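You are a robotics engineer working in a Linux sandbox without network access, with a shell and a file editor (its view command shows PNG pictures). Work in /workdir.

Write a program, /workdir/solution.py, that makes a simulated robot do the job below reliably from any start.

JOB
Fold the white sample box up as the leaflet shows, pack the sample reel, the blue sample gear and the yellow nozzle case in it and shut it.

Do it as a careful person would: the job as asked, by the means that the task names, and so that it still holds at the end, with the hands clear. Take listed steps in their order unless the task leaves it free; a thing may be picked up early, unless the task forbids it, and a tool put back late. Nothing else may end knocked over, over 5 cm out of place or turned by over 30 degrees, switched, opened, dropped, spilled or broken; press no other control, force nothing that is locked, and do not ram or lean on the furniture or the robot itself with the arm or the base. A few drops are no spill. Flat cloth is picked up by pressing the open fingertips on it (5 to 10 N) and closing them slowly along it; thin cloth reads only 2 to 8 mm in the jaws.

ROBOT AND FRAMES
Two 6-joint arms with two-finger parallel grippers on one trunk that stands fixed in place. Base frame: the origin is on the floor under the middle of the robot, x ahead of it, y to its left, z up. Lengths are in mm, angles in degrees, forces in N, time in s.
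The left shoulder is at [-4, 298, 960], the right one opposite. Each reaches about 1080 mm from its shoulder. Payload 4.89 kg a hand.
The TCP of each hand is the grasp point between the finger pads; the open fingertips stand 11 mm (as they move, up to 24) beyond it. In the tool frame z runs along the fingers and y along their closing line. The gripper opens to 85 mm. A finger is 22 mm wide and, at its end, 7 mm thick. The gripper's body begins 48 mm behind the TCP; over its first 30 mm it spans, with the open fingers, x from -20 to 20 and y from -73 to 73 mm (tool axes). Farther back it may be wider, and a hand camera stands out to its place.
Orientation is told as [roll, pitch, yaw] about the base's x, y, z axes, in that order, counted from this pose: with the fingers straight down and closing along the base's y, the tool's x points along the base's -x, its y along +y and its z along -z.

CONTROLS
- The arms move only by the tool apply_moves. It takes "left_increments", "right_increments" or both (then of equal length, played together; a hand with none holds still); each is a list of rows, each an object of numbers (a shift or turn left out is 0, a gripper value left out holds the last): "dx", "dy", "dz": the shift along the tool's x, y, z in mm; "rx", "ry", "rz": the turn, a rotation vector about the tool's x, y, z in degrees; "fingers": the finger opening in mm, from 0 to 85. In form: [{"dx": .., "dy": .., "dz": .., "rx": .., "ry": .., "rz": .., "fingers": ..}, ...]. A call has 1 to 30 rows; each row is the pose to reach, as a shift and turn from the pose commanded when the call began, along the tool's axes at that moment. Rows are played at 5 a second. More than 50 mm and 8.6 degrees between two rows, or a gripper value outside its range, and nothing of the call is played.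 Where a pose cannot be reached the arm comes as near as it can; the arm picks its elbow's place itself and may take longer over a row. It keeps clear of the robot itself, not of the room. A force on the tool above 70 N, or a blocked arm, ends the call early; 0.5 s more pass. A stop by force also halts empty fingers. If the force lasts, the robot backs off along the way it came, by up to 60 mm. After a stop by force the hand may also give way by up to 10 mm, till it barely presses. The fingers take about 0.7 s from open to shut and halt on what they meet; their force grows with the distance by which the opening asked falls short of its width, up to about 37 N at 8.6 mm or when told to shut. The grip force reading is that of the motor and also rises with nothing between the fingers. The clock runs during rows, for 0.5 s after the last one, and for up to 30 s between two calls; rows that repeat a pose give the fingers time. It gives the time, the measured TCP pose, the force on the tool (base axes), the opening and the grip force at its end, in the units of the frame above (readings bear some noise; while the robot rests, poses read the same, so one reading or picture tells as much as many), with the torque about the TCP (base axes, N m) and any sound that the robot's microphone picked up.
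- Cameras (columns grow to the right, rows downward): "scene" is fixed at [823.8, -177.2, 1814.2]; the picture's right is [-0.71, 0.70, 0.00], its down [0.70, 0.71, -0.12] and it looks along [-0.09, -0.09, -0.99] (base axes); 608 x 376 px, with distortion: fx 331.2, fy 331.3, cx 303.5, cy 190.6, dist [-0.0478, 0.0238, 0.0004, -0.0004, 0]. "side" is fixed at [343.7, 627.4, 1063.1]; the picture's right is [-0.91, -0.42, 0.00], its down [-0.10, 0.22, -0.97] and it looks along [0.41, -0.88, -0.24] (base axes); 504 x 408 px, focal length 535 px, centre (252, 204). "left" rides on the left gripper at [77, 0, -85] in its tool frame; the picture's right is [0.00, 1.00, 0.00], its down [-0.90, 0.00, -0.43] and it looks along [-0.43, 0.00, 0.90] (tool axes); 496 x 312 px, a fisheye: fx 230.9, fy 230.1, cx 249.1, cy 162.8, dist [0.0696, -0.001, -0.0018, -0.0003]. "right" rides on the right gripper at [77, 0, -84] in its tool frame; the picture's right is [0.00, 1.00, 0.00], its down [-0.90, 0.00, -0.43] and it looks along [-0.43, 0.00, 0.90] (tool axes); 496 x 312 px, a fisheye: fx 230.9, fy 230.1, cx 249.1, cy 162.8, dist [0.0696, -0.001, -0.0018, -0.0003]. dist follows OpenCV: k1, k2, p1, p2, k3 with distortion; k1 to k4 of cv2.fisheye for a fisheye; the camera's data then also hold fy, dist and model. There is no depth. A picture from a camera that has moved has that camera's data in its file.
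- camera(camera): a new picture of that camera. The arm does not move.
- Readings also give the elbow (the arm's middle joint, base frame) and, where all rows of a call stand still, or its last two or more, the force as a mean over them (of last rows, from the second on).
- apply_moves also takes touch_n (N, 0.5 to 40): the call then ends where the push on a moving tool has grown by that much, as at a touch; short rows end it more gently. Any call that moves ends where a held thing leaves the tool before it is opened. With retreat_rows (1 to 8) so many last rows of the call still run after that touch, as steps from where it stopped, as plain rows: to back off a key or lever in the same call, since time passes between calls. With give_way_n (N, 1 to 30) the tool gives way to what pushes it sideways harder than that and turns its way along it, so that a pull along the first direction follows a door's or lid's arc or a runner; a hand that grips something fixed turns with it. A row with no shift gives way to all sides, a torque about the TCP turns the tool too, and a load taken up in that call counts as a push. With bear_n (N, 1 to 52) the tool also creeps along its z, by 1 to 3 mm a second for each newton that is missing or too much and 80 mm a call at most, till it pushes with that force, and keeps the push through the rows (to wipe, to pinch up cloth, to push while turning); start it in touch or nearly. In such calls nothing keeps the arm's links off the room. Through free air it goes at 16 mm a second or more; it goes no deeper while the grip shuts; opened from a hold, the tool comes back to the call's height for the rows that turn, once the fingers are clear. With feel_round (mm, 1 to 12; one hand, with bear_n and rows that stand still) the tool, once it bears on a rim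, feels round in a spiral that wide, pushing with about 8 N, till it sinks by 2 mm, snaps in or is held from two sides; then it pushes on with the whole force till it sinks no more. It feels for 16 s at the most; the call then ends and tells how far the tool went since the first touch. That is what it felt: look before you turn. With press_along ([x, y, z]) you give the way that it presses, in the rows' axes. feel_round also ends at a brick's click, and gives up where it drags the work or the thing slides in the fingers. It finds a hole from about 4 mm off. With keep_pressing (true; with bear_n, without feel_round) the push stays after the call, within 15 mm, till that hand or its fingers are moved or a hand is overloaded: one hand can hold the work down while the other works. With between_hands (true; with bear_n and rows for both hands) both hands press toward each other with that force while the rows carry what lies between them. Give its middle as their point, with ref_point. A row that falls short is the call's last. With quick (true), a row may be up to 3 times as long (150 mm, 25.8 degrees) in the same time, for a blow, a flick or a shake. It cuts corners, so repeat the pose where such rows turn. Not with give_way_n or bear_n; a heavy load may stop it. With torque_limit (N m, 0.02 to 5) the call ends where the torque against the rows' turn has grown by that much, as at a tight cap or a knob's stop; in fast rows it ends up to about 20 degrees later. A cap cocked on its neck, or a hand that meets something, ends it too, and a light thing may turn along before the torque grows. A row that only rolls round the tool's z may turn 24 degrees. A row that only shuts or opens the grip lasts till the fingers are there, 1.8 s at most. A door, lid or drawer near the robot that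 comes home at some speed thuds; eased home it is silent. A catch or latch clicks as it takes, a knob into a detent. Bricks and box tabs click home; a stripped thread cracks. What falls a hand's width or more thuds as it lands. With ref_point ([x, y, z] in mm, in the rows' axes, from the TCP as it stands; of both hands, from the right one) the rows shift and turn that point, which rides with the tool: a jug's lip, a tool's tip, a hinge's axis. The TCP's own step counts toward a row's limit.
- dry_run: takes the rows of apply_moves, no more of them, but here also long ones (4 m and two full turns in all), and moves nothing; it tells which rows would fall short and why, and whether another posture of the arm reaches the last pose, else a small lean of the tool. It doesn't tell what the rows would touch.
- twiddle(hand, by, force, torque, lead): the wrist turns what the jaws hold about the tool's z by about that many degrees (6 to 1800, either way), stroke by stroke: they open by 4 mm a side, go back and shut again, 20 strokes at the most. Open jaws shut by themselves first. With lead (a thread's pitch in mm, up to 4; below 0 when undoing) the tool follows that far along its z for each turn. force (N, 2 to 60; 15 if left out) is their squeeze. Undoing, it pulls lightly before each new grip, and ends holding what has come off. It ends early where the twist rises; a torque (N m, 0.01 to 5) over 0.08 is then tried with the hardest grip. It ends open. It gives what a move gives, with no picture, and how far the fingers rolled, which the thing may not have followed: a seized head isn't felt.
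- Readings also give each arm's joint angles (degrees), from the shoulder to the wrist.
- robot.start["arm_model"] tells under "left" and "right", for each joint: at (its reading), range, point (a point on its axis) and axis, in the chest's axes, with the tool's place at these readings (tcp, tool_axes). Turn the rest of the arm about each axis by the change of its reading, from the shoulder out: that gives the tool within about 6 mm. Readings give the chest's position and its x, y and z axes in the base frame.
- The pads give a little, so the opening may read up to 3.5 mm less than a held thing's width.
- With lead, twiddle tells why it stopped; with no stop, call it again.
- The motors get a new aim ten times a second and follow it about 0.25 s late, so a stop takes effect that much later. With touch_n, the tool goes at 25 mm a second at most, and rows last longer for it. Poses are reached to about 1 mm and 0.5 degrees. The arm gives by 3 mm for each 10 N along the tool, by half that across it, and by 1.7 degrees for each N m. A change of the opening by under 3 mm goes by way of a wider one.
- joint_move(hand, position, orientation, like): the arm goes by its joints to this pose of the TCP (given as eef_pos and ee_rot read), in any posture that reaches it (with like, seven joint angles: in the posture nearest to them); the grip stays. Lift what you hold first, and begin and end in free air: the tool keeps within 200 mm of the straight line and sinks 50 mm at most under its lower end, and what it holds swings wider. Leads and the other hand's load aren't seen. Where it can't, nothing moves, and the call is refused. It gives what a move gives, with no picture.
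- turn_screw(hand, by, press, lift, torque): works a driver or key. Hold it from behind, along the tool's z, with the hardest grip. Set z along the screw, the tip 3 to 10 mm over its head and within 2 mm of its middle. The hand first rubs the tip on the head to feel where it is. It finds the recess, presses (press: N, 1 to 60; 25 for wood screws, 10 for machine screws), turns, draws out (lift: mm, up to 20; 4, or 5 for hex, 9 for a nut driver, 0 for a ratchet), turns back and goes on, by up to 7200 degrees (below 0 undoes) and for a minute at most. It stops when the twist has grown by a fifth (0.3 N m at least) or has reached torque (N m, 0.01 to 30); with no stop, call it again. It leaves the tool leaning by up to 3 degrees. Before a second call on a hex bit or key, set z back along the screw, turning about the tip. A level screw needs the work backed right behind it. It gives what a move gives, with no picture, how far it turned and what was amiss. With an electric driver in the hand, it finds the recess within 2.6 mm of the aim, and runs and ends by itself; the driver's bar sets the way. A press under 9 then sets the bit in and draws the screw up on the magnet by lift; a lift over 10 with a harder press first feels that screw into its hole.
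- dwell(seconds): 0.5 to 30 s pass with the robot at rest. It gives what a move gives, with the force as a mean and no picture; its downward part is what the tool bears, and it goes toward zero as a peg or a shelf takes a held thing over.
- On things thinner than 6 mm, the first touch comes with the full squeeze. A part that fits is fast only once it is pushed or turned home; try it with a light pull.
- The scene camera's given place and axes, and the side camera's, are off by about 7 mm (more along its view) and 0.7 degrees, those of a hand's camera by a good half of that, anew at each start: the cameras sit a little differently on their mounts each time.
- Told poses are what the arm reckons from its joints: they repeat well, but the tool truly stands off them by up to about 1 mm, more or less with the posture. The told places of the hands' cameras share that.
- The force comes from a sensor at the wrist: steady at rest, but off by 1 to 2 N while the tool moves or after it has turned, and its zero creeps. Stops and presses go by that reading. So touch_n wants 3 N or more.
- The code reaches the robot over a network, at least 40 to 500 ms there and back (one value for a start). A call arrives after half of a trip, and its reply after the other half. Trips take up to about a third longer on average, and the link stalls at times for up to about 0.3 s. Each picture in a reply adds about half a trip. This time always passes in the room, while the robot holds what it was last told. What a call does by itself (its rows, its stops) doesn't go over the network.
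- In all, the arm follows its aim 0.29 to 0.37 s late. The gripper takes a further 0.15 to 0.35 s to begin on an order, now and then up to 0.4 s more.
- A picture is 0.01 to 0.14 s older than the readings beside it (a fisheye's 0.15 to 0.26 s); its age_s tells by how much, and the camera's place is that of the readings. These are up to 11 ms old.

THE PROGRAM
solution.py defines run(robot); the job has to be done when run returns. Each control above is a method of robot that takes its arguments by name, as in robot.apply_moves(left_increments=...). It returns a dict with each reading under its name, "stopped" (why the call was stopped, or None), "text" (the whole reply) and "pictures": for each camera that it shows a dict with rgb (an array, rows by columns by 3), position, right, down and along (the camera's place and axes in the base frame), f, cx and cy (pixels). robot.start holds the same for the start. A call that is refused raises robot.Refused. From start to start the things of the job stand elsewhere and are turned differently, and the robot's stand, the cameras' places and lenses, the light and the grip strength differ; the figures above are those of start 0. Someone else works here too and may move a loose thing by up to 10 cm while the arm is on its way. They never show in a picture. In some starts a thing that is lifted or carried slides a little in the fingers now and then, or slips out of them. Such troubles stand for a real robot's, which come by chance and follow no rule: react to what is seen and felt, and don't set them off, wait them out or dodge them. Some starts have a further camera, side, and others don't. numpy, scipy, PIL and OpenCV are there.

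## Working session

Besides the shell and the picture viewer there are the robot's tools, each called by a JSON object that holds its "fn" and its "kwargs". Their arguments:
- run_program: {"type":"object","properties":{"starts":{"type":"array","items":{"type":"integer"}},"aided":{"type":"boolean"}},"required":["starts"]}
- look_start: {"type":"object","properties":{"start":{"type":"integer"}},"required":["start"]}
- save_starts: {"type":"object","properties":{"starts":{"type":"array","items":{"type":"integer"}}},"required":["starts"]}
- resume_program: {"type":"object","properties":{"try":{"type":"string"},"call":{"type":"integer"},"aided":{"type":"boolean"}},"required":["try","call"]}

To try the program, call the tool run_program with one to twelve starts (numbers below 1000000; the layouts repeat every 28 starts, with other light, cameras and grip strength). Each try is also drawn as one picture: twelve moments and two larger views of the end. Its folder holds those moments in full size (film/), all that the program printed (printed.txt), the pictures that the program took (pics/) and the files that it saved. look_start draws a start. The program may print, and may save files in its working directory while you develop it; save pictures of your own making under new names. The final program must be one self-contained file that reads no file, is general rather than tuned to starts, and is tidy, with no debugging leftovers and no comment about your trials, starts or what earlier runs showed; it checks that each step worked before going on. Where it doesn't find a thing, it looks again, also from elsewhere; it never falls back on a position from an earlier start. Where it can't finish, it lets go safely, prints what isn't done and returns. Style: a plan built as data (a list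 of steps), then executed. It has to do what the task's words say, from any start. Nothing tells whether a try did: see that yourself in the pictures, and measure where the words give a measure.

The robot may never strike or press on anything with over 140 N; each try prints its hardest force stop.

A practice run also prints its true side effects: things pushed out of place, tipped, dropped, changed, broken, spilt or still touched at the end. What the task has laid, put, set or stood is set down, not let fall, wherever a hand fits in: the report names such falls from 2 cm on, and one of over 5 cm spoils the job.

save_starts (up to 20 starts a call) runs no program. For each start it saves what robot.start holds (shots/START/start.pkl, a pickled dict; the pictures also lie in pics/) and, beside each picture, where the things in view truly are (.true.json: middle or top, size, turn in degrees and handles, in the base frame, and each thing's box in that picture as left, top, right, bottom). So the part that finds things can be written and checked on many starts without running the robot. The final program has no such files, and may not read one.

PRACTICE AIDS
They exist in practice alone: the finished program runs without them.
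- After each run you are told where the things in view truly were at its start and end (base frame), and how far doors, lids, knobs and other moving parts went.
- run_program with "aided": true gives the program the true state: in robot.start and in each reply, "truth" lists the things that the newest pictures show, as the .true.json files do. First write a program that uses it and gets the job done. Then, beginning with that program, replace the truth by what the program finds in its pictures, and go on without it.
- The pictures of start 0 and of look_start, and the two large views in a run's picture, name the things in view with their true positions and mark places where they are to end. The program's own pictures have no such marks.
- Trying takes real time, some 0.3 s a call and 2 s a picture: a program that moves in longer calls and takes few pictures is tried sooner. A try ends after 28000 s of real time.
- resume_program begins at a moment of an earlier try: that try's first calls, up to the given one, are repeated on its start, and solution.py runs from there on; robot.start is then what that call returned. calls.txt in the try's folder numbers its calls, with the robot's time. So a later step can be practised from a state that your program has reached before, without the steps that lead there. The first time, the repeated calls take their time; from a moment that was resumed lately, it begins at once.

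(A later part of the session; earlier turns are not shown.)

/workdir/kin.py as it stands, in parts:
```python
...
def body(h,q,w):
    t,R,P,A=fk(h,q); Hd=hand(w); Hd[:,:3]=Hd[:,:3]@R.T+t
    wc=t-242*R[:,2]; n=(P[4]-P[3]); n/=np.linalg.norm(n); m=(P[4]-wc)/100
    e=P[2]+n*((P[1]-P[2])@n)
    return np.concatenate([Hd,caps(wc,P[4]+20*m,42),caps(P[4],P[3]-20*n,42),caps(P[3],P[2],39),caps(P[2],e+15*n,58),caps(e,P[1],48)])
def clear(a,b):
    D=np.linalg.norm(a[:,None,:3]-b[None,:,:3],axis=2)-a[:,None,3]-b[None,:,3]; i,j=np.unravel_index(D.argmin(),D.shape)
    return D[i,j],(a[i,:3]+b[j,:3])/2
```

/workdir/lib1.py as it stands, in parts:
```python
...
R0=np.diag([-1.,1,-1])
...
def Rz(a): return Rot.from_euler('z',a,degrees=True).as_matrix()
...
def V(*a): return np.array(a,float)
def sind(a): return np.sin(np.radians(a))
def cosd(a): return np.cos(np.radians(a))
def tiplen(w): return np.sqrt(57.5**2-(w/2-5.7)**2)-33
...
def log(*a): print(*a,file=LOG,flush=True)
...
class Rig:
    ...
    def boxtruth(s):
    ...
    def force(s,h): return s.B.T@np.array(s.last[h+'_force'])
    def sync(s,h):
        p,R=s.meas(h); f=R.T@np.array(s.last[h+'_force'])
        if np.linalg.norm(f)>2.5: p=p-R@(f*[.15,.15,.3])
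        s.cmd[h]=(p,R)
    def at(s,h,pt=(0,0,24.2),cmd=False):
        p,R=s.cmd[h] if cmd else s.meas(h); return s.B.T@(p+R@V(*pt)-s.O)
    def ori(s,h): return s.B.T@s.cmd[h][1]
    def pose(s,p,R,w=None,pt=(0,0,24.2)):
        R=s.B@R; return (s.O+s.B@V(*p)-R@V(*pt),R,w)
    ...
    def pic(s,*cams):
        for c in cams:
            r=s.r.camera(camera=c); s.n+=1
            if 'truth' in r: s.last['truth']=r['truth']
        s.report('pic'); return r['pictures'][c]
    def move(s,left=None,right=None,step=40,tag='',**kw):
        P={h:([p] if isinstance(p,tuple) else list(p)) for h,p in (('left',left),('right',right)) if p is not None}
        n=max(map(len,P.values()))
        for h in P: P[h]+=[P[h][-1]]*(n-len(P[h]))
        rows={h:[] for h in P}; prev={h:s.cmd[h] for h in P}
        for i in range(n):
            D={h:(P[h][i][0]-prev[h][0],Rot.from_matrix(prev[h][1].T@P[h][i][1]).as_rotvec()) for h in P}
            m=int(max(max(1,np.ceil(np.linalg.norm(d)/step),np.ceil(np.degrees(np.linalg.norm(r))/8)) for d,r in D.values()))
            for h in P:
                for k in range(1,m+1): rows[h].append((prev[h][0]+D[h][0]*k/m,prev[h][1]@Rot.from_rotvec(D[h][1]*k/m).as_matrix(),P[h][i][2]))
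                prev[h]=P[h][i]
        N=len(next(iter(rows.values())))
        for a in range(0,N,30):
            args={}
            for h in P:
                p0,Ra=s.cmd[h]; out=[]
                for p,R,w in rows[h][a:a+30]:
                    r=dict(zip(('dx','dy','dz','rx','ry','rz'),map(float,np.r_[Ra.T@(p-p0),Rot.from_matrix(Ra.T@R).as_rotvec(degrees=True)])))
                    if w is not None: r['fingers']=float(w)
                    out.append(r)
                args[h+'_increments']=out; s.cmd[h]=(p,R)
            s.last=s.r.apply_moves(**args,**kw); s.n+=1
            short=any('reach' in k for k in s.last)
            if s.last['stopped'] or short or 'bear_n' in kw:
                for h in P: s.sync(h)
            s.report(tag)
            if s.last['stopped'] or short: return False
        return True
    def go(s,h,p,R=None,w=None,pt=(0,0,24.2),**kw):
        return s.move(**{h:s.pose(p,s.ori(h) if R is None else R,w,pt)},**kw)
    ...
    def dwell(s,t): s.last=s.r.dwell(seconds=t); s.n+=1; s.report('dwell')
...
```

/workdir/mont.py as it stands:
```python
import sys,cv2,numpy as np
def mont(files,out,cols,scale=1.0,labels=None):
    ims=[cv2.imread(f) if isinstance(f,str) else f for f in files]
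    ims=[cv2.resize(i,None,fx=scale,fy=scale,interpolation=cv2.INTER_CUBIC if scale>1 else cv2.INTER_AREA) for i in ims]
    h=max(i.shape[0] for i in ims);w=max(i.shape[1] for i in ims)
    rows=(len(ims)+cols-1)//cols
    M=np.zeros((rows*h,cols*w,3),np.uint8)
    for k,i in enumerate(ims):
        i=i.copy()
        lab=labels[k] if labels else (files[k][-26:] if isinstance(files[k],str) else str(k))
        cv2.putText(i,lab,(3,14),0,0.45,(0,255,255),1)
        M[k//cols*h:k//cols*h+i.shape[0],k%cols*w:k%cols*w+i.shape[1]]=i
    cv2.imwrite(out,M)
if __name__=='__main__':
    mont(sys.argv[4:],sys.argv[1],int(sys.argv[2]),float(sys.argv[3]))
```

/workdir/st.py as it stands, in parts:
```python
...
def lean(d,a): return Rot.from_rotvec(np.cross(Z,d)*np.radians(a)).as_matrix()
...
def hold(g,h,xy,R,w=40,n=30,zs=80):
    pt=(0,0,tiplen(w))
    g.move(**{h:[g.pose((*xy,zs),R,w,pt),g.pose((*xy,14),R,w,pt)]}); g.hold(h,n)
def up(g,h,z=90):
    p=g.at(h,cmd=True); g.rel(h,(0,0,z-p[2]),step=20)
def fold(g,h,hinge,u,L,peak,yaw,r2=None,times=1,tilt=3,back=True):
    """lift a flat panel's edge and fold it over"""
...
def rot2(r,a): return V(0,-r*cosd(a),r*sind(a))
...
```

```bash
cd /workdir
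python3 - <<'E'
import re
s=open('/workdir/lib1.py').read()
s=s.replace("""        N=len(next(iter(rows.values())))
""","""        N=len(next(iter(rows.values())))
        s.check(rows,N,tag)
""")
s+='''
    def check(s,rows,N,tag):
        import kin
        q={h:np.array(s.last[h+'_joint angles'])[kin.J] for h in H}; best=(99,0)
        Bd={h:kin.body(h,q[h],s.last[h+'_width']) for h in H}
        for i in sorted(set(list(range(0,N,4))+[N-1])):
            for h in rows:
                p,R,w=rows[h][i]; q[h],ok=kin.ik(h,p,R,q[h]); Bd[h]=kin.body(h,q[h],min(85,s.last[h+'_width']) if w is None else w)
            d,p=kin.clear(Bd['left'][::2],Bd['right'][::2])
            if d<best[0]: best=(d,s.B.T@(p-s.O))
        if best[0]<10: log('CLEAR',tag,round(best[0]),best[1].round())
'''
open('/workdir/lib1.py','w').write(s)
E
cat > st2.py <<'E'
from st import *
def rel(g,h,d,**kw):
    p,R=g.cmd[h]; t=(p+g.B@V(*d),R,kw.pop('w',None))
    for i in range(3):
        if g.move(**{h:t},**kw): break
def lift(g,h,z=100):
    rel(g,h,(0,0,35)); g.sync(h); rel(g,h,(0,0,z-g.at(h)[2]))
def ear(g,h,sx,sy,R,peak=168,r=48,z=22):
    hinge=V(sx*82,sy*67.2,z)
    def P(a,dz=0):
        d=V(-sx*sind(a),sy*cosd(a),0); n=V(-sx*cosd(a),-sy*sind(a),0)
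        sup=11*abs(R[:,0]@n)+7*abs(R[:,1]@n)
        return g.pose(hinge+r*d-n*(sup+1)+Z*dz,R,0)
    g.move(**{h:[P(-30,55),P(-30)]+[P(a) for a in list(range(-20,peak,10))+[peak]]},tag='ear',step=25)
    g.move(**{h:[P(a) for a in range(peak-15,70,-15)]+[P(75),P(75,55)]},tag='earback',step=25)
HL=lean(Y,35)@Rz(-90)@R0; HR=lean(-Y,35)@Rz(90)@R0
def A(g):
    g.boxtruth()
    g.move(left=g.pose((0,220,200),R0,0))
    g.move(right=g.pose((0,-120,200),HR,0))
    hold(g,'right',(0,-30),HR,0)
    for sx in (-1,1):
        fold(g,'left',(sx*81,20),sx*X,53.3,153,0,times=2); up(g,'left'); g.boxtruth()
    g.pic('scene')
    for sx in (1,-1): ear(g,'left',sx,1,R0,r=45)
    g.pic('side','scene')
def Bq(g):
    g.boxtruth()
    lift(g,'right'); g.go('right',(0,-160,100),R0)
    g.go('left',(0,20,110),HL)
    hold(g,'left',(0,10),HL,0); g.boxtruth()
    for sx in (1,-1): ear(g,'right',sx,-1,R0)
    g.pic('side','scene'); g.boxtruth(); h='right'; x=0
    fold(g,h,(x,-127.6),-Y,52,110,90,back=False)
    R=g.ori(h); pt=(-11,0,24.2); H0=V(x,-69.5,-.5)
    P=lambda p:g.pose(p,R,0,pt)
    g.move(**{h:[P((x,-165,42)),P((x,-165,20)),P((x,-128,20))]},step=10)
    def L(a,b,d=21): return H0+rot2(58,a)+rot2(d,a+b)+rot2(1,a+b-90)
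    g.move(**{h:[P(L(a,100)) for a in np.arange(0,86,7)]},tag='roll')
    g.move(**{h:[P(L(75,90)),P(L(60,80)),P(L(45,60)),P((x,-140,65))]},step=10)
    g.pic('side'); g.boxtruth(); x=-35
    def P(y,z,w,l): return g.pose((x,y,z),lean(-Y,l)@lean(-X,12)@R0,w,(0,w/2+2,tiplen(w)))
    def Q(z,w,l,y=-70.5): return g.pose((x,y,z),lean(-Y,l)@lean(-X,12)@R0,w,(0,-w/2,tiplen(w)))
    g.move(**{h:P(-135,62,42,15)})
    g.move(**{h:P(-40,60,42,15)},step=8)
    for z,w,l in ((46,42,15),(36,39,12),(28,34,8),(24,28,5),(22,20,2),(22,12,0),(22,7,0)):
        for i in range(2):
            if g.move(**{h:[Q(z,w,l)]*3},step=5): break
def C(g):
    lift(g,'left',100)
    RL=lean(X,10)@Rz(-180)@R0
    g.go('left',(60,80,110),Rz(-90)@R0,0); g.go('left',(60,80,110),RL,0); g.boxtruth()
    g.go('left',(45,-67,68),RL,0,pt=(11,0,24.2))
    g.hold('left',28); h='right'
    for w in (0,16):
        p,R=g.cmd[h]; g.move(right=[(p,R,w)]*4)
    g.dwell(1)
    lift(g,'left',100); g.go('left',(60,120,110),Rz(-90)@R0,0); g.go('left',(0,330,110),Rz(-90)@R0,0)
    lift(g,'right',110)
    g.pic('side','scene')
def D(g):
    g.boxtruth(); R=lean(-Y,25)@Rz(90)@R0
    g.go('right',(0,100,110),R,0)
    hold(g,'right',(0,140),R,0); g.boxtruth()
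    fold(g,'left',(0,254.6),Y,47,172,-90,times=2); up(g,'left'); g.pic('scene'); g.boxtruth()
    g.go('left',(0,300,90),R0)
    for sx in (-1,1):
        g.go('left',(sx*130,280,90),R0)
        fold(g,'left',(sx*77.5,218),sx*X,45,172,0,times=2); up(g,'left'); g.boxtruth()
    g.go('left',(0,330,110),Rz(-90)@R0,0)
    g.pic('side','scene')
E
cat > solution.py <<'E'
import sys,os
sys.path.insert(0,'/workdir')
from st2 import *
def run(robot):
    g=Rig(robot); A(g); log('A done',g.n); Bq(g); log('B done',g.n); C(g); log('C done',g.n); D(g); log('D done',g.n)
E
```

```text
(no output)
```

{"fn": "run_program", "kwargs": {"starts": [12], "aided": true}}

```text
start 12: the program ran to its end; ended at 293 s after 138 calls; force stops 0; side effects: kit box lid is still touched; picture: runs/019_start12/film.png
truly, at the start (base frame, mm): white sample box middle [642.0, -18.0, 741.0], turned 4.0 degrees; sample reel middle [638.0, -388.0, 749.0], turned 19.0 degrees; white sample box inside top [642.0, -16.0, 742.0], turned 4.0 degrees; blue sample gear middle [738.0, -288.0, 748.0], turned -67.0 degrees; yellow nozzle case middle [559.0, -415.0, 748.0], turned 78.0 degrees; white sample box left back ear middle [529.0, 71.0, 741.0], turned to 0.0 degrees (shut 90.0, open 0.0); white sample box left side middle [534.0, -24.0, 741.0], turned to -0.0 degrees (shut 90.0, open 0.0); white sample box back wall middle [635.0, 78.0, 741.0], turned to -0.0 degrees (shut 90.0, open 0.0); white sample box left lid wing middle [532.0, 168.0, 741.0], turned to 0.0 degrees (shut 90.0, open 0.0); white sample box lid middle [630.0, 171.0, 741.0], turned to 0.0 degrees (shut 90.0, open 0.0); white sample box left front ear middle [541.0, -121.0, 741.0], turned to -0.0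 degrees (shut 90.0, open 0.0); white sample box front wall middle [648.0, -114.0, 741.0], turned to -0.0 degrees (shut 90.0, open 0.0); white sample box right back ear middle [743.0, 85.0, 741.0], turned to 0.0 degrees (shut 90.0, open 0.0); white sample box right side middle [749.0, -11.0, 741.0], turned to -0.0 degrees (shut 90.0, open 0.0); white sample box wall top middle [650.0, -142.0, 741.0], turned to -0.0 degrees (shut 90.0, open 0.0); white sample box right lid wing middle [727.0, 181.0, 741.0], turned to 0.0 degrees (shut 90.0, open 0.0)
truly, at the end (base frame, mm): white sample box middle [635.0, 6.0, 741.0], turned 1.0 degrees; sample reel middle [638.0, -388.0, 749.0], turned 19.0 degrees; white sample box inside top [635.0, 7.0, 742.0], turned 1.0 degrees; blue sample gear middle [738.0, -288.0, 748.0], turned -67.0 degrees; yellow nozzle case middle [559.0, -415.0, 748.0], turned 78.0 degrees; white sample box back wall middle [634.0, 102.0, 741.0], turned to -0.2 degrees (shut 90.0, open 0.0); white sample box lid middle [632.0, 194.0, 741.0], turned to 0.3 degrees (shut 90.0, open 0.0); white sample box right back ear middle [692.0, 77.0, 771.0], turned to 83.0 degrees (shut 90.0, open 0.0); white sample box right lid wing middle [713.0, 199.0, 761.0], turned to 77.8 degrees (shut 90.0, open 0.0); white sample box left back ear middle [577.0, 76.0, 771.0], turned to 81.8 degrees (shut 90.0, open 0.0); white sample box left lid wing middle [555.0, 196.0, 761.0], turned to 93.3 degrees (shut 90.0, open 0.0); white sample box lid flap middle [631.0, 258.0, 763.0], turned to 96.4 degrees (shut 90.0, open 0.0); white sample box right side middle [721.0, 7.0, 767.0], turned to 80.7 degrees (shut 90.0, open 0.0); white sample box left side middle [550.0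, 4.0, 767.0], turned to 80.7 degrees (shut 90.0, open 0.0); white sample box right front ear middle [693.0, -63.0, 772.0], turned to 86.2 degrees (shut 90.0, open 0.0); white sample box left front ear middle [580.0, -66.0, 772.0], turned to 82.7 degrees (shut 90.0, open 0.0)
truly, parts that move: white sample box left back ear turns from 90 (shut) to 0 (open) degrees: 0 at the start, -23.7 to 160.5 on the way, 81.8 at the end; white sample box left side turns from 90 (shut) to 0 (open) degrees: -0 at the start, -0 to 149.2 on the way, 80.7 at the end; white sample box back wall turns from 90 (shut) to 0 (open) degrees: -0 at the start, -0.8 to 0.3 on the way, -0.2 at the end; white sample box left lid wing turns from 90 (shut) to 0 (open) degrees: 0 at the start, 0 to 170.9 on the way, 93.3 at the end; white sample box lid turns from 90 (shut) to 0 (open) degrees: 0 at the start, -0.3 to 0.3 on the way, 0.3 at the end; white sample box left front ear turns from 90 (shut) to 0 (open) degrees: -0 at the start, -23.8 to 161.2 on the way, 82.7 at the end; white sample box front wall turns from 90 (shut) to 0 (open) degrees: -0 at the start, -0 to 94.9 on the way, 51.1 at the end; white sample box right back ear turns from 90 (shut) to 0 (open) degrees: 0 at the start, -22.1 to 162.7 on the way, 83 at the end
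```

```bash
cd /workdir && ./ll 200 290 | grep -E 'CLEAR|done|edge|lift|over|back|ear|roll|hold|heard|reach|stopped' | sed 's/ t=.*| / /' | cut -c1-170
```

```text
[4] touch  [642.0, -18.0, 741.0] 4.0 0 stopped in row 1 (right hand): TOUCH's line, as far along as t
[5] hold  [642.0, -18.0, 741.0] 4.0 0
edge 51.8 52.9 [-5.2  0.   2.1] -1.3
[11] lift LS=62 [645.0, -18.0, 741.0] 3.0 0
[12] over LS=148 LF=-20 LB=-20 [645.0, -18.0, 741.0] 3.0 0
[13] back LS=76 LF=-8 LB=-8 [645.0, -18.0, 741.0] 3.0 0
[14] over LS=149 LF=-24 LB=-24 [645.0, -18.0, 741.0] 3.0 0
[15] back LS=80 LF=-9 LB=-9 [645.0, -18.0, 741.0] 3.0 0
edge 48.8 51.9 [ 6.2 -0.8  1.1] -1.9
[24] lift LS=80 RS=64 LF=-9 LB=-9 [644.0, -18.0, 741.0] 3.0 0
[25] over LS=80 RS=148 LF=-9 RF=-19 LB=-9 RB=-19 [644.0, -18.0, 741.0] 3.0 0
[26] back LS=80 RS=78 LF=-9 RF=-8 LB=-9 RB=-8 [644.0, -18.0, 741.0] 3.0 0
[27] over LS=80 RS=148 LF=-9 RF=-22 LB=-9 RB=-22 [644.0, -18.0, 741.0] 3.0 0
[28] back LS=80 RS=80 LF=-9 RF=-8 LB=-9 RB=-8 [644.0, -18.0, 741.0] 3.0 0
[31] ear LS=80 RS=72 LF=-9 RF=-8 LB=-9 RB=163 [644.0, -18.0, 741.0] 3.0 0
[32] earback LS=80 RS=71 LF=-9 RF=-8 LB=-9 RB=84 [644.0, -18.0, 741.0] 3.0 0
[33] ear LS=72 RS=71 LF=-9 RF=-8 LB=160 RB=84 [644.0, -18.0, 741.0] 3.0 0
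[34] earback LS=72 RS=71 LF=-9 RF=-8 LB=82 RB=84 [644.0, -18.0, 741.0] 3.0 0
A done 36
[42] touch LS=72 RS=71 LF=-9 RF=-8 LB=82 RB=84 [643.0, -18.0, 741.0] 3.0 0 stopped in row 1 (left hand): TOUCH's line, as far along as th
[43] hold LS=72 RS=71 LF=-9 RF=-8 LB=82 RB=84 [643.0, -18.0, 741.0] 3.0 0
[44] ear LS=72 RS=72 LF=-9 RF=162 LB=82 RB=84 [644.0, -18.0, 741.0] 3.0 0
[45] earback LS=72 RS=72 LF=-9 RF=86 LB=82 RB=83 [644.0, -18.0, 741.0] 3.0 0
[46] ear LS=73 RS=72 LF=161 RF=86 LB=82 RB=83 [644.0, -18.0, 741.0] 3.0 0
[47] earback LS=73 RS=72 LF=83 RF=86 LB=82 RB=83 [644.0, -18.0, 741.0] 3.0 0
edge 49.0 51.2 [-2.8 -7.5  3.7] -2.6
[56] lift LS=73 RS=72 LF=83 RF=86 LB=82 RB=83 WT=13 IW=52 [644.0, -18.0, 741.0] 3.0 0
[57] over LS=73 RS=72 LF=83 RF=86 LB=82 RB=83 FW=5 WT=12 IW=100 [644.0, -18.0, 741.0] 3.0 0
[59] roll LS=78 RS=78 LF=120 RF=123 LB=82 RB=83 FW=82 WT=8 IW=87 [645.0, -18.0, 741.0] 3.0 0
[69]  LS=81 RS=81 LF=120 RF=120 LB=82 RB=83 FW=95 WT=7 IW=79 [645.0, -18.0, 741.0] 3.0 0 stopped in row 3 (right hand): the held thing left the tool; the commanded pose i
[70]  LS=82 RS=82 LF=119 RF=119 LB=82 RB=83 FW=94 WT=7 IW=80 [645.0, -18.0, 741.0] 3.0 0 stopped in row 4 (right hand): the held thing left the tool; the commanded pose i
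[71]  LS=82 RS=82 LF=110 RF=110 LB=82 RB=83 FW=93 WT=7 IW=82 [645.0, -18.0, 741.0] 3.0 0 stopped in row 4 (right hand): the held thing left the tool; the commanded pose i
[72]  LS=83 RS=83 LF=109 RF=110 LB=82 RB=83 FW=92 WT=7 IW=84 [645.0, -18.0, 741.0] 3.0 0 stopped in row 4 (right hand): the held thing left the tool; the commanded pose i
B done 72
CLEAR  6 [ -4. -67. 172.]
CLEAR touch -3 [ -4. -67. 160.]
[78] touch LS=83 RS=83 LF=107 RF=108 LB=82 RB=83 FW=91 WT=7 IW=86 [645.0, -18.0, 741.0] 3.0 0 stopped in row 1 (left hand): TOUCH's line, as far along as th
CLEAR hold 1 [ -3. -67. 168.]
[79] hold LS=83 RS=83 LF=104 RF=106 LB=82 RB=83 FW=90 WT=8 IW=86 BW=-1 [645.0, -18.0, 742.0] 3.0 1
CLEAR  -1 [ -3. -66. 166.]
[80]  LS=83 RS=83 LF=104 RF=105 LB=82 RB=83 FW=90 WT=8 IW=86 BW=-1 [646.0, -18.0, 742.0] 3.0 1 stopped in row 1 (right hand): the held thing left the tool; the commanded 
CLEAR  0 [ -3. -67. 167.]
[87]  LS=81 RS=81 LF=83 RF=86 LB=82 FW=50 WT=5 IW=69 [647.0, 14.0, 741.0] 1.0 0 stopped in row 1 (right hand): the held thing left the tool; the commanded pose is now the
[88]  LS=81 RS=81 LF=83 RF=86 LB=82 FW=50 WT=3 IW=61 [647.0, 14.0, 741.0] 1.0 0 stopped in row 1 (right hand): the held thing left the tool; the commanded pose is now the
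[89]  LS=81 RS=81 LF=83 RF=86 LB=82 FW=51 WT=2 IW=54 [647.0, 14.0, 741.0] 0.0 0 stopped in row 1 (right hand): the held thing left the tool; the commanded pose is now the
[90]  LS=81 RS=81 LF=83 RF=86 LB=82 FW=51 WT=2 IW=50 [647.0, 14.0, 741.0] 0.0 0 stopped in row 2 (right hand): the held thing left the tool; the commanded pose is now the
C done 93
[96] touch LS=81 RS=81 LF=83 RF=86 LB=82 RB=83 [647.0, 14.0, 741.0] 0.0 0 stopped in row 1 (right hand): TOUCH's line, as far along as t
[97] hold LS=81 RS=81 LF=83 RF=86 LB=82 RB=83 RW=0 [637.0, 8.0, 741.0] 1.0 0
edge 42.5 45.3 [1.5 6.2 2. ] -1.5
[105] lift LS=81 RS=81 LF=83 RF=86 LB=82 RB=83 LW=0 RW=0 FL=66 [636.0, 6.0, 741.0] 1.0 0
[106] over LS=81 RS=81 LF=83 RF=86 LB=82 RB=83 LW=1 RW=0 FL=172 [636.0, 6.0, 741.0] 1.0 0
[107] back LS=81 RS=81 LF=83 RF=86 LB=82 RB=83 LW=1 RW=0 FL=93 [636.0, 6.0, 741.0] 1.0 0
[108] over LS=81 RS=81 LF=83 RF=86 LB=82 RB=83 LW=1 RW=0 FL=172 [636.0, 6.0, 741.0] 1.0 0
[109] back LS=81 RS=81 LF=83 RF=86 LB=82 RB=83 LW=1 RW=0 FL=96 [636.0, 6.0, 741.0] 1.0 0
edge 45.0 46.6 [-5.6  0.3  2.4] -1.4
[118] lift LS=81 RS=81 LF=83 RF=86 LB=82 RB=83 LW=62 RW=0 FL=96 [636.0, 5.0, 741.0] 1.0 0
[119] over LS=81 RS=81 LF=83 RF=86 LB=82 RB=83 LW=171 RW=0 FL=96 [636.0, 5.0, 741.0] 1.0 0
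[120] back LS=81 RS=81 LF=83 RF=86 LB=82 RB=83 LW=89 RW=0 FL=96 [635.0, 5.0, 741.0] 1.0 0
[121] over LS=81 RS=81 LF=83 RF=86 LB=82 RB=83 LW=171 RW=0 FL=96 [635.0, 5.0, 741.0] 1.0 0
[122] back LS=81 RS=81 LF=83 RF=86 LB=82 RB=83 LW=93 RW=0 FL=96 [635.0, 5.0, 741.0] 1.0 0
edge 43.5 45.3 [ 5.  -1.9  2.1] -1.4
[130] lift LS=81 RS=81 RF=86 LB=82 RB=83 LW=93 RW=64 FL=96 [635.0, 5.0, 741.0] 1.0 0
[131] over LS=81 RS=81 LF=83 RF=86 LB=82 RB=83 LW=93 RW=138 FL=96 [635.0, 5.0, 741.0] 1.0 0
[132] back LS=81 RS=81 RF=86 LB=82 RB=83 LW=93 RW=76 FL=96 [635.0, 5.0, 741.0] 1.0 0
[133] over LS=81 RS=81 LF=83 RF=86 LB=82 RB=83 LW=93 RW=138 FL=96 [635.0, 6.0, 741.0] 1.0 0
[134] back LS=81 RS=81 RF=86 LB=82 RB=83 LW=93 RW=78 FL=96 [635.0, 5.0, 741.0] 1.0 0
D done 138
```

```bash
cd /workdir && ./ll 200 290 | grep -E '^\[(12|14|25|31|33|106|119|130|131|132|6[0-9])\]' | cut -c1-200; grep -n camera runs/019_start12/calls.txt | head
```

```text
[12] over t=25.1 L [-53.3, 19.7, 24.0] F[-6.9, 1.5, 7.8] w0.0 R [2.5, -29.9, 6.0] F[0.6, -0.0, 29.5] w0.0 | LS=148 LF=-20 LB=-20 [645.0, -18.0, 741.0] 3.0 0
[14] over t=29.9 L [-52.7, 19.8, 23.2] F[-5.9, 1.7, 6.5] w0.0 R [2.6, -30.0, 6.0] F[0.4, 0.8, 28.6] w0.0 | LS=149 LF=-24 LB=-24 [645.0, -18.0, 741.0] 3.0 0
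[25] over t=50.3 L [54.1, 19.4, 24.7] F[5.2, -0.4, 6.3] w0.0 R [-1.0, -29.7, 5.9] F[-1.1, -0.8, 29.5] w0.0 | LS=80 RS=148 LF=-9 RF=-19 LB=-9 RB=-19 [644.0, -18.0, 741.0] 3.0 0
[31] ear t=65.8 L [60.3, 25.4, 20.9] F[-1.3, 0.9, -0.5] w0.0 R [-0.1, -29.5, 5.9] F[-0.8, -0.5, 29.7] w0.0 | LS=80 RS=72 LF=-9 RF=-8 LB=-9 RB=163 [644.0, -18.0, 741.0] 3.0 0
[33] ear t=75.4 L [-58.9, 25.1, 21.1] F[-0.3, 0.3, 0.2] w0.0 R [-0.1, -29.5, 5.9] F[-1.5, -0.4, 29.3] w0.0 | LS=72 RS=71 LF=-9 RF=-8 LB=160 RB=84 [644.0, -18.0, 741.0] 3.0 0
[60]  t=139.8 L [2.3, 10.0, 7.1] F[-4.7, 2.3, 30.7] w0.0 R [0.1, -151.2, 65.5] F[0.1, 0.1, 0.8] w0.0 | LS=78 RS=77 LF=83 RF=86 LB=82 RB=83 FW=38 WT=2 IW=50 [645.0, -18.0, 741.0] 3.0 0
[61] pic t=139.8 L [2.3, 10.0, 7.1] F[-4.7, 2.3, 30.7] w0.0 R [0.1, -151.2, 65.5] F[0.1, 0.1, 0.8] w0.0 | LS=78 RS=77 LF=83 RF=86 LB=82 RB=83 FW=38 WT=2 IW=50 [645.0, -18.0, 741.0] 3.0 0
[62]  t=143.3 L [1.4, 10.0, 7.1] F[-4.1, 2.1, 30.2] w0.0 R [-34.5, -157.3, 54.9] F[-2.8, -4.4, 0.9] w42.4 | LS=78 RS=77 LF=83 RF=86 LB=82 RB=83 FW=38 WT=2 IW=50 [645.0, -18.0, 741.0] 3.0 0
[63]  t=146.5 L [1.5, 10.0, 7.1] F[-3.4, 1.2, 29.9] w0.0 R [-34.5, -62.5, 52.8] F[-2.9, -6.7, 2.4] w42.9 | LS=80 RS=80 LF=112 RF=112 LB=82 RB=83 FW=94 WT=8 IW=77 [645.0, -18.0, 741.0] 3.0 0
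[64]  t=148.3 L [1.5, 10.0, 7.1] F[-3.5, 1.8, 30.2] w0.0 R [-34.4, -50.1, 50.7] F[-2.7, -6.5, 3.2] w44.0 | LS=81 RS=81 LF=112 RF=112 LB=82 RB=83 FW=94 WT=8 IW=77 [645.0, -18.0, 741.0] 3.0 0
[65]  t=150.1 L [1.5, 10.0, 7.1] F[-2.0, -0.9, 29.6] w0.0 R [-33.9, -48.7, 49.3] F[-4.5, -1.0, 22.5] w42.4 | LS=81 RS=81 LF=112 RF=111 LB=82 RB=83 FW=93 WT=5 IW=83 [645.0, -18.0, 741.0] 3.0 0
[66]  t=151.7 L [1.5, 9.9, 7.1] F[-1.1, -1.0, 28.9] w0.0 R [-33.8, -48.9, 47.8] F[-8.4, 2.9, 37.9] w42.9 | LS=82 RS=82 LF=111 RF=111 LB=82 RB=83 FW=93 WT=-2 IW=91 [645.0, -18.0, 741.0] 3.0 0
[67]  t=153.7 L [1.6, 9.9, 7.1] F[-3.2, -0.1, 30.3] w0.0 R [-32.9, -58.3, 30.5] F[0.8, -9.8, 11.7] w34.3 | LS=82 RS=82 LF=118 RF=118 LB=82 RB=83 FW=94 WT=4 IW=82 [645.0, -18.0, 741.0] 3.0 0
[68]  t=155.1 L [1.6, 9.9, 7.1] F[-3.1, -0.3, 30.2] w0.0 R [-33.1, -58.3, 30.3] F[-1.1, -2.6, 16.2] w34.3 | LS=81 RS=81 LF=120 RF=120 LB=82 RB=83 FW=95 WT=7 IW=79 [645.0, -18.0, 741.0] 3.0 0
[69]  t=156.3 L [1.6, 9.9, 7.1] F[-2.9, -0.6, 30.5] w0.0 R [-33.1, -59.0, 31.0] F[-4.2, -7.7, 4.4] w34.8 | LS=81 RS=81 LF=120 RF=120 LB=82 RB=83 FW=95 WT=7 IW=79 [645.0, -18.0, 741.0] 3.0 0 stopped in
[106] over t=228.1 L [0.2, 226.8, 7.1] F[-1.6, -0.8, 2.1] w0.0 R [12.7, 146.8, -19.6] F[1.1, 1.5, 28.3] w47.5 | LS=81 RS=81 LF=83 RF=86 LB=82 RB=83 LW=1 RW=0 FL=172 [636.0, 6.0, 741.0] 1.0 0
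[119] over t=255.1 L [-54.1, 217.6, 7.0] F[-0.8, -0.2, 0.8] w0.0 R [13.9, 147.5, -19.8] F[4.3, 0.6, 29.0] w48.3 | LS=81 RS=81 LF=83 RF=86 LB=82 RB=83 LW=171 RW=0 FL=96 [636.0, 5.0, 741.0] 1.0 0
[130] lift t=276.9 L [108.8, 218.2, 32.6] F[2.7, -0.4, 1.2] w0.0 R [12.1, 149.0, -19.8] F[2.4, 0.6, 29.2] w48.9 | LS=81 RS=81 RF=86 LB=82 RB=83 LW=93 RW=64 FL=96 [635.0, 5.0, 741.0] 1.0 0
[131] over t=280.1 L [61.7, 218.0, 23.8] F[14.2, 0.7, 34.2] w0.0 R [10.1, 148.3, -20.6] F[-2.8, -1.3, 32.0] w48.3 | LS=81 RS=81 LF=83 RF=86 LB=82 RB=83 LW=93 RW=138 FL=96 [635.0, 5.0, 741.0] 1.0 0
[132] back t=282.5 L [99.3, 218.1, 32.3] F[-0.5, -0.6, -0.2] w0.0 R [11.1, 148.7, -20.1] F[-2.2, -1.1, 30.0] w49.7 | LS=81 RS=81 RF=86 LB=82 RB=83 LW=93 RW=76 FL=96 [635.0, 5.0, 741.0] 1.0 0
30:30 59.5 s camera
35:35 78.4 s camera
36:36 78.6 s camera
48:48 113.7 s camera
49:49 114.0 s camera
61:61 140.0 s camera
92:92 201.6 s camera
93:93 201.9 s camera
111:111 237.6 s camera
137:137 292.8 s camera
```

```bash
cd /workdir && ./ll 200 290 | grep -E '^\[(9[0-9])\]' | sed 's/L \[.*R \[/R [/' | cut -c1-100; python3 mont.py v/a.png 2 1 runs/019_start12/pics/*side.png; ls runs/019_start12/pics/*side.png
```

```text
[90]  t=199.7 R [-34.1, -64.2, 74.4] F[-2.8, -4.1, 0.2] w37.3 | LS=81 RS=81 LF=83 RF=86 LB=82 FW=51 
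[91]  t=201.5 R [-35.4, -63.8, 111.1] F[-2.5, -4.8, 0.5] w37.3 | LS=81 RS=81 LF=83 RF=86 LB=82 FW=51
[93] pic t=201.5 R [-35.4, -63.8, 111.1] F[-2.5, -4.8, 0.5] w37.3 | LS=81 RS=81 LF=83 RF=86 LB=82 FW
[94]  t=205.1 R [-2.0, 98.6, 111.2] F[-0.2, -0.4, -1.1] w37.3 | LS=81 RS=81 LF=83 RF=86 LB=82 RB=83 
[95]  t=206.7 R [-2.0, 139.6, 15.7] F[-1.0, -1.3, -0.3] w37.3 | LS=81 RS=81 LF=83 RF=86 LB=82 RB=83 
[96] touch t=208.4 R [-1.2, 139.5, 2.2] F[0.6, 0.3, 0.7] w37.5 | LS=81 RS=81 LF=83 RF=86 LB=82 RB=83
[97] hold t=210.4 R [0.9, 140.4, -15.1] F[3.6, 4.5, 11.6] w43.2 | LS=81 RS=81 LF=83 RF=86 LB=82 RB=8
runs/019_start12/pics/000_side.png
runs/019_start12/pics/046_side.png
runs/019_start12/pics/063_side.png
runs/019_start12/pics/079_side.png
runs/019_start12/pics/116_side.png
runs/019_start12/pics/166_side.png
```

View /workdir/v/a.png

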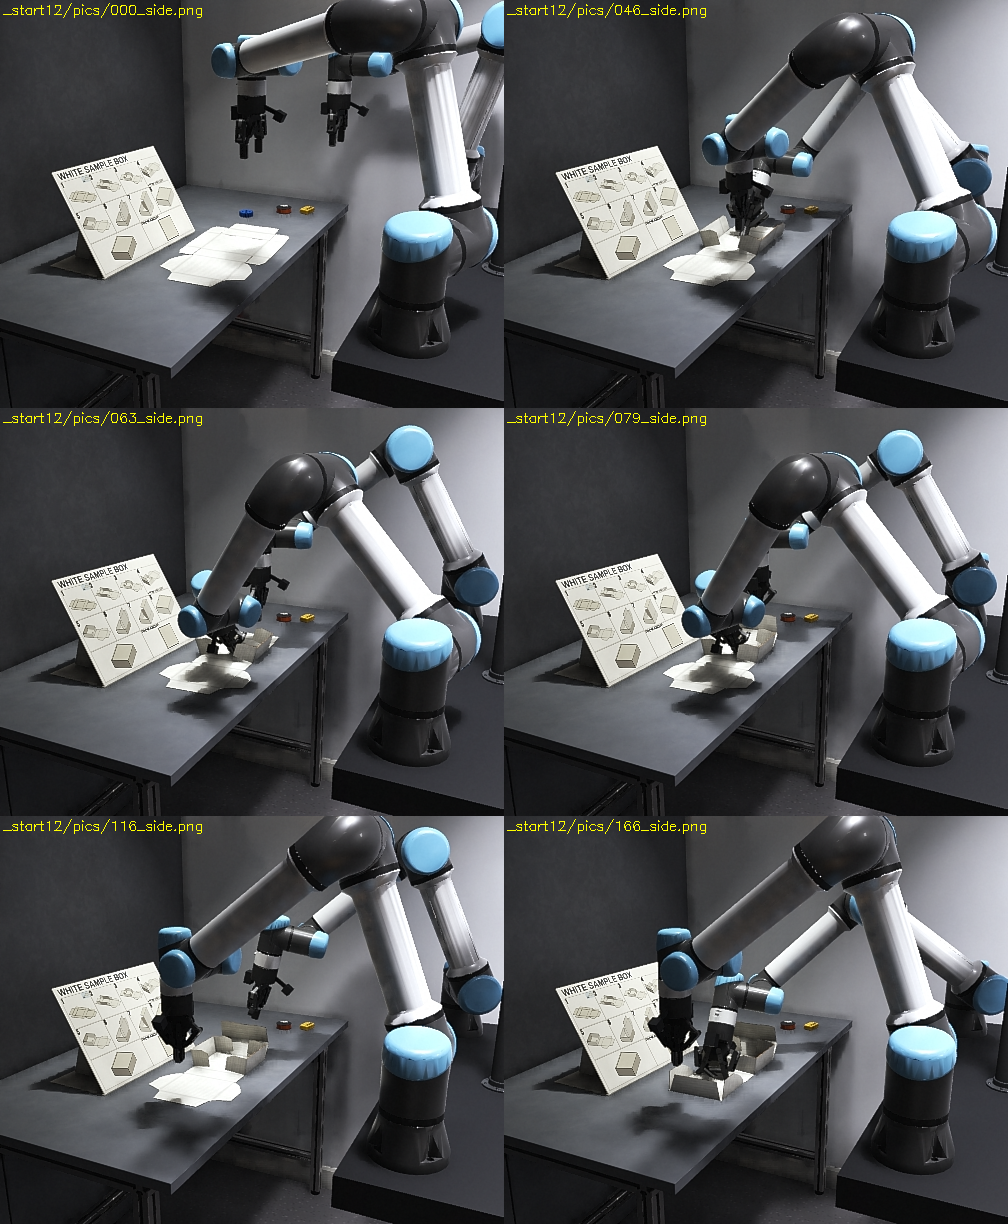

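```bash
cd /workdir
cat >> st2.py <<'E'
def B1(g,peak=130):
    g.boxtruth()
    lift(g,'right'); g.go('right',(0,-160,100),R0)
    g.go('left',(0,20,110),HL)
    hold(g,'left',(0,10),HL,0); g.boxtruth()
    for sx in (1,-1): ear(g,'right',sx,-1,R0,peak)
    g.boxtruth(); h='right'; x=0
    fold(g,h,(x,-127.6),-Y,52,105,90,back=False)
    R=g.ori(h); pt=(-11,0,24.2); H0=V(x,-69.5,-.5)
    P=lambda p:g.pose(p,R,0,pt)
    g.move(**{h:[P((x,-165,42)),P((x,-165,20)),P((x,-128,20))]},step=10)
    def L(a,b,d=21): return H0+rot2(58,a)+rot2(d,a+b)+rot2(1,a+b-90)
    g.move(**{h:[P(L(a,97)) for a in np.arange(0,57,7)]},tag='roll')
    g.move(**{h:[P(L(45,70)),P((x,-145,55)),P((x,-165,55))]},step=10)
def B2(g,x=-40):
    g.boxtruth(); h='right'
    def P(p,w,l): return g.pose(p,lean(-Y,l)@lean(-X,18)@R0,w,(11,w/2+5,tiplen(w)))
    def Q(z,w,l,y=-70.5): return g.pose((x,y,z),lean(-Y,l)@lean(-X,18)@R0,w,(11,-w/2,tiplen(w)))
    H0=V(x,-69.5,0)
    g.move(**{h:[P((x,-150,55),42,15),P((x,-140,22),42,15)]})
    for a in (45,60,75,90): g.move(**{h:[P(H0+rot2(58,b)-Z*6-Y*2,42,15) for b in (a-10,a-5,a)]},step=8,tag=f'a{a}')
    for y,z in ((-70,62),(-60,68),(-52,68),(-46,64),(-44,58),(-44,53)): g.move(**{h:P((x,y,z),42,15)},step=5)
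    for z,w,l in ((46,42,15),(36,39,12),(28,34,8),(24,28,5),(22,20,2),(22,12,0),(22,7,0)):
        for i in range(2):
            if g.move(**{h:[Q(z,w,l)]*3},step=5): break
        if g.force(h)[2]>20: return
E
cat > solution.py <<'E'
import sys,os
sys.path.insert(0,'/workdir')
from st2 import *
def run(robot):
    g=Rig(robot); B1(g); log('B1 done',g.n); B2(g)
E
```

```text
(no output)
```

{"fn": "resume_program", "kwargs": {"try": "019_start12", "call": 36, "aided": true}}

```text
start 12: the program ran to its end; ended at 160 s after 37 calls; force stops 0; side effects: kit box is still touched; kit box front is still touched; kit box inner is still touched; picture: runs/020_start12/film.png
truly, at the start (base frame, mm): white sample box middle [642.0, -18.0, 741.0], turned 4.0 degrees; sample reel middle [638.0, -388.0, 749.0], turned 19.0 degrees; white sample box inside top [642.0, -16.0, 742.0], turned 4.0 degrees; blue sample gear middle [738.0, -288.0, 748.0], turned -67.0 degrees; yellow nozzle case middle [559.0, -415.0, 748.0], turned 78.0 degrees; white sample box left back ear middle [529.0, 71.0, 741.0], turned to 0.0 degrees (shut 90.0, open 0.0); white sample box left side middle [534.0, -24.0, 741.0], turned to -0.0 degrees (shut 90.0, open 0.0); white sample box back wall middle [635.0, 78.0, 741.0], turned to -0.0 degrees (shut 90.0, open 0.0); white sample box left lid wing middle [532.0, 168.0, 741.0], turned to 0.0 degrees (shut 90.0, open 0.0); white sample box lid middle [630.0, 171.0, 741.0], turned to 0.0 degrees (shut 90.0, open 0.0); white sample box left front ear middle [541.0, -121.0, 741.0], turned to -0.0 degrees (shut 90.0, open 0.0); white sample box front wall middle [648.0, -114.0, 741.0], turned to -0.0 degrees (shut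 90.0, open 0.0); white sample box right back ear middle [743.0, 85.0, 741.0], turned to 0.0 degrees (shut 90.0, open 0.0); white sample box right side middle [749.0, -11.0, 741.0], turned to -0.0 degrees (shut 90.0, open 0.0); white sample box wall top middle [650.0, -142.0, 741.0], turned to -0.0 degrees (shut 90.0, open 0.0); white sample box right lid wing middle [727.0, 181.0, 741.0], turned to 0.0 degrees (shut 90.0, open 0.0)
truly, at the end (base frame, mm): white sample box middle [644.0, -18.0, 741.0], turned 3.0 degrees; sample reel middle [638.0, -388.0, 749.0], turned 19.0 degrees; white sample box inside top [644.0, -17.0, 742.0], turned 3.0 degrees; blue sample gear middle [738.0, -288.0, 748.0], turned -67.0 degrees; yellow nozzle case middle [559.0, -415.0, 748.0], turned 78.0 degrees; white sample box wall top middle [647.0, -81.0, 796.0], turned to 5.8 degrees (shut 90.0, open 0.0); white sample box left front ear middle [585.0, -74.0, 772.0], turned to 120.2 degrees (shut 90.0, open 0.0); white sample box inner wall middle [646.0, -54.0, 801.0], turned to 72.2 degrees (shut 90.0, open 0.0); white sample box front wall middle [647.0, -84.0, 767.0], turned to 96.7 degrees (shut 90.0, open 0.0); white sample box right back ear middle [699.0, 56.0, 772.0], turned to 83.4 degrees (shut 90.0, open 0.0); white sample box back wall middle [639.0, 78.0, 741.0], turned to 0.2 degrees (shut 90.0, open 0.0); white sample box left back ear middle [581.0, 50.0, 772.0], turned to 82.1 degrees (shut 90.0, open 0.0); white sample box left side middle [557.0, -23.0, 767.0], turned to 77.8 degrees (shut 90.0, open 0.0); white sample box right side middle [730.0, -13.0, 767.0], turned to 77.8 degrees (shut 90.0, open 0.0); white sample box right front ear middle [708.0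, -67.0, 772.0], turned to 120.2 degrees (shut 90.0, open 0.0); white sample box lid middle [634.0, 170.0, 741.0], turned to -0.2 degrees (shut 90.0, open 0.0)
truly, parts that move: white sample box left back ear turns from 90 (shut) to 0 (open) degrees: 0 at the start, -23.7 to 160.5 on the way, 82.1 at the end; white sample box left side turns from 90 (shut) to 0 (open) degrees: -0 at the start, -0 to 149.2 on the way, 77.8 at the end; white sample box back wall turns from 90 (shut) to 0 (open) degrees: -0 at the start, -0 to 0.2 on the way, 0.2 at the end; white sample box left lid wing turns from 90 (shut) to 0 (open) degrees: 0 at the start, 0 to 0 on the way, 0 at the end; white sample box lid turns from 90 (shut) to 0 (open) degrees: 0 at the start, -0.2 to 0 on the way, -0.2 at the end; white sample box left front ear turns from 90 (shut) to 0 (open) degrees: -0 at the start, -23.8 to 129.3 on the way, 120.2 at the end; white sample box front wall turns from 90 (shut) to 0 (open) degrees: -0 at the start, -0 to 99 on the way, 96.7 at the end; white sample box right back ear turns from 90 (shut) to 0 (open) degrees: 0 at the start, -22.1 to 162.7 on the way, 83.4 at the end
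```

```bash
cd /workdir && ./ll 32 290 | sed 's/L \[.*R \[/R [/; s/LB=.. RB=..//' | cut -c1-150
```

```text
/workdir/runs/020_start12/
[6] touch t=91.0 R [0.3, -160.1, 100.5] F[-3.5, -3.9, 2.1] w0.0 | LS=72 RS=71 LF=-9 RF=-8  [643.0, -18.0, 741.0] 3.0 0 stopped in row 1 (left hand): T
[7] hold t=93.0 R [-0.4, -160.1, 101.1] F[-3.3, -3.7, 2.5] w0.0 | LS=72 RS=71 LF=-9 RF=-8  [643.0, -18.0, 741.0] 3.0 0
box [643.  -18.4 740. ] 3.29
[8] ear t=98.8 R [35.8, -47.1, 22.6] F[-3.8, -5.1, 3.3] w0.0 | LS=72 RS=84 LF=-9 RF=130  [643.0, -18.0, 741.0] 3.0 0
[9] earback t=101.8 R [38.7, -90.3, 77.2] F[-4.2, -4.4, 2.7] w0.0 | LS=72 RS=77 LF=-9 RF=66  [643.0, -18.0, 741.0] 3.0 0
[10] ear t=107.9 R [-35.9, -46.9, 22.1] F[-3.4, -4.7, 1.9] w0.0 | LS=84 RS=77 LF=129 RF=66  [643.0, -18.0, 741.0] 3.0 0
[11] earback t=110.0 R [-38.5, -89.7, 77.5] F[-3.7, -4.9, 1.9] w0.0 | LS=77 RS=77 LF=65 RF=66  [643.0, -18.0, 741.0] 3.0 0
box [643.4 -18.4 740. ] 3.1
edge 50.5 51.4 [-0.3 -5.8  2.6] -2.5
[17] lift t=122.8 R [-0.5, -160.6, 37.2] F[-0.5, -2.9, 1.2] w0.0 | LS=77 RS=77 LF=65 RF=66  WT=13 IW=52 [644.0, -18.0, 741.0] 3.0 0
[18] over t=124.6 R [0.2, -125.7, 39.4] F[0.0, -1.4, -0.1] w0.0 | LS=77 RS=77 LF=65 RF=66  FW=6 WT=12 IW=94 [644.0, -18.0, 741.0] 3.0 0
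[19]  t=127.7 R [-0.3, -138.9, 20.4] F[-1.3, -1.8, -0.5] w0.0 | LS=77 RS=77 LF=65 RF=66  FW=2 WT=7 IW=83 [644.0, -18.0, 741.0] 3.0 0
[20] roll t=130.3 R [0.5, -94.7, 58.9] F[-0.2, -2.9, 0.5] w0.0 | LS=71 RS=71 LF=79 RF=79  FW=57 WT=9 IW=84 [644.0, -18.0, 741.0] 3.0 0
[21]  t=132.9 R [-0.0, -175.6, 55.0] F[-0.9, 0.0, -0.1] w0.0 | LS=71 RS=71 LF=65 RF=65  FW=25 WT=1 IW=47 [644.0, -18.0, 741.0] 3.0 0
B1 done 21
box [644.  -17.8 740. ] 3.3
[22]  t=136.3 R [-28.6, -165.0, 17.6] F[-3.4, -6.0, 1.5] w42.4 | LS=71 RS=71 LF=65 RF=65  FW=13 WT=4 IW=64 [644.0, -18.0, 741.0] 3.0 0
[23] a45 t=138.1 R [-28.9, -138.0, 30.0] F[-3.9, -7.8, 1.9] w42.9 | LS=71 RS=71 LF=65 RF=65  FW=30 WT=8 IW=85 [644.0, -18.0, 741.0] 3.0 0
[24] a60 t=139.5 R [-28.7, -125.9, 39.4] F[-4.6, -7.3, 1.3] w43.2 | LS=70 RS=70 LF=67 RF=67  FW=42 WT=8 IW=79 [644.0, -18.0, 741.0] 3.0 0
[25] a75 t=140.8 R [-28.8, -111.9, 45.6] F[-2.3, -7.4, 2.4] w43.5 | LS=67 RS=67 LF=72 RF=72  FW=54 WT=8 IW=76 [644.0, -18.0, 741.0] 3.0 0
[26] a90 t=142.4 R [-28.7, -96.7, 48.0] F[-1.5, -6.6, 3.2] w44.3 | LS=67 RS=67 LF=80 RF=80  FW=64 WT=8 IW=75 [644.0, -18.0, 741.0] 3.0 0
[27]  t=143.8 R [-29.1, -94.9, 56.7] F[-4.8, -6.4, 1.0] w43.5 | LS=67 RS=67 LF=83 RF=83  FW=75 WT=5 IW=60 [644.0, -18.0, 741.0] 3.0 0
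[28]  t=145.1 R [-28.7, -84.7, 62.4] F[-3.7, -5.5, -0.5] w42.4 | LS=68 RS=68 LF=96 RF=96  FW=87 WT=3 IW=54 [644.0, -18.0, 741.0] 3.0 0
[29]  t=146.3 R [-29.0, -77.2, 62.3] F[-3.8, -6.4, 0.1] w42.4 | LS=69 RS=69 LF=105 RF=105  FW=93 WT=3 IW=52 [644.0, -18.0, 741.0] 3.0 0
[30]  t=147.5 R [-29.0, -71.0, 59.1] F[-4.4, -6.4, 2.3] w42.9 | LS=72 RS=72 LF=114 RF=114  FW=98 WT=3 IW=56 [644.0, -18.0, 741.0] 3.0 0
[31]  t=148.7 R [-28.6, -68.9, 56.2] F[-4.9, -6.6, 8.2] w42.9 | LS=74 RS=74 LF=119 RF=119  FW=99 WT=7 IW=59 [644.0, -18.0, 741.0] 3.0 0
[32]  t=149.6 R [-28.8, -68.2, 55.2] F[-4.6, -6.4, 16.5] w43.5 | LS=74 RS=74 LF=121 RF=121  FW=99 WT=8 IW=60 [644.0, -18.0, 741.0] 3.0 0
[33]  t=151.6 R [-28.5, -50.2, 53.9] F[-2.9, -7.4, 1.3] w44.0 | LS=75 RS=75 LF=122 RF=122  FW=99 WT=8 IW=61 [644.0, -18.0, 741.0] 3.0 0
[34]  t=154.0 R [-28.1, -50.6, 45.8] F[-0.6, -4.2, 10.6] w42.4 | LS=77 RS=77 LF=119 RF=119  FW=95 WT=6 IW=73 [644.0, -18.0, 741.0] 3.0 0
[35]  t=156.2 R [-28.1, -53.8, 36.0] F[-3.3, -5.7, 8.2] w38.3 | LS=77 RS=77 LF=120 RF=120  FW=97 WT=6 IW=70 [644.0, -18.0, 741.0] 3.0 0
[36]  t=158.3 R [-28.2, -56.3, 35.4] F[-2.1, -6.3, 15.7] w34.0 | LS=77 RS=77 LF=119 RF=120  FW=97 WT=5 IW=71 [644.0, -18.0, 741.0] 3.0 0
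[37]  t=159.7 R [-28.4, -57.2, 35.9] F[-3.6, -1.1, 20.9] w32.7 | LS=78 RS=78 LF=120 RF=120  FW=97 WT=6 IW=72 [644.0, -18.0, 741.0] 3.0 0
```

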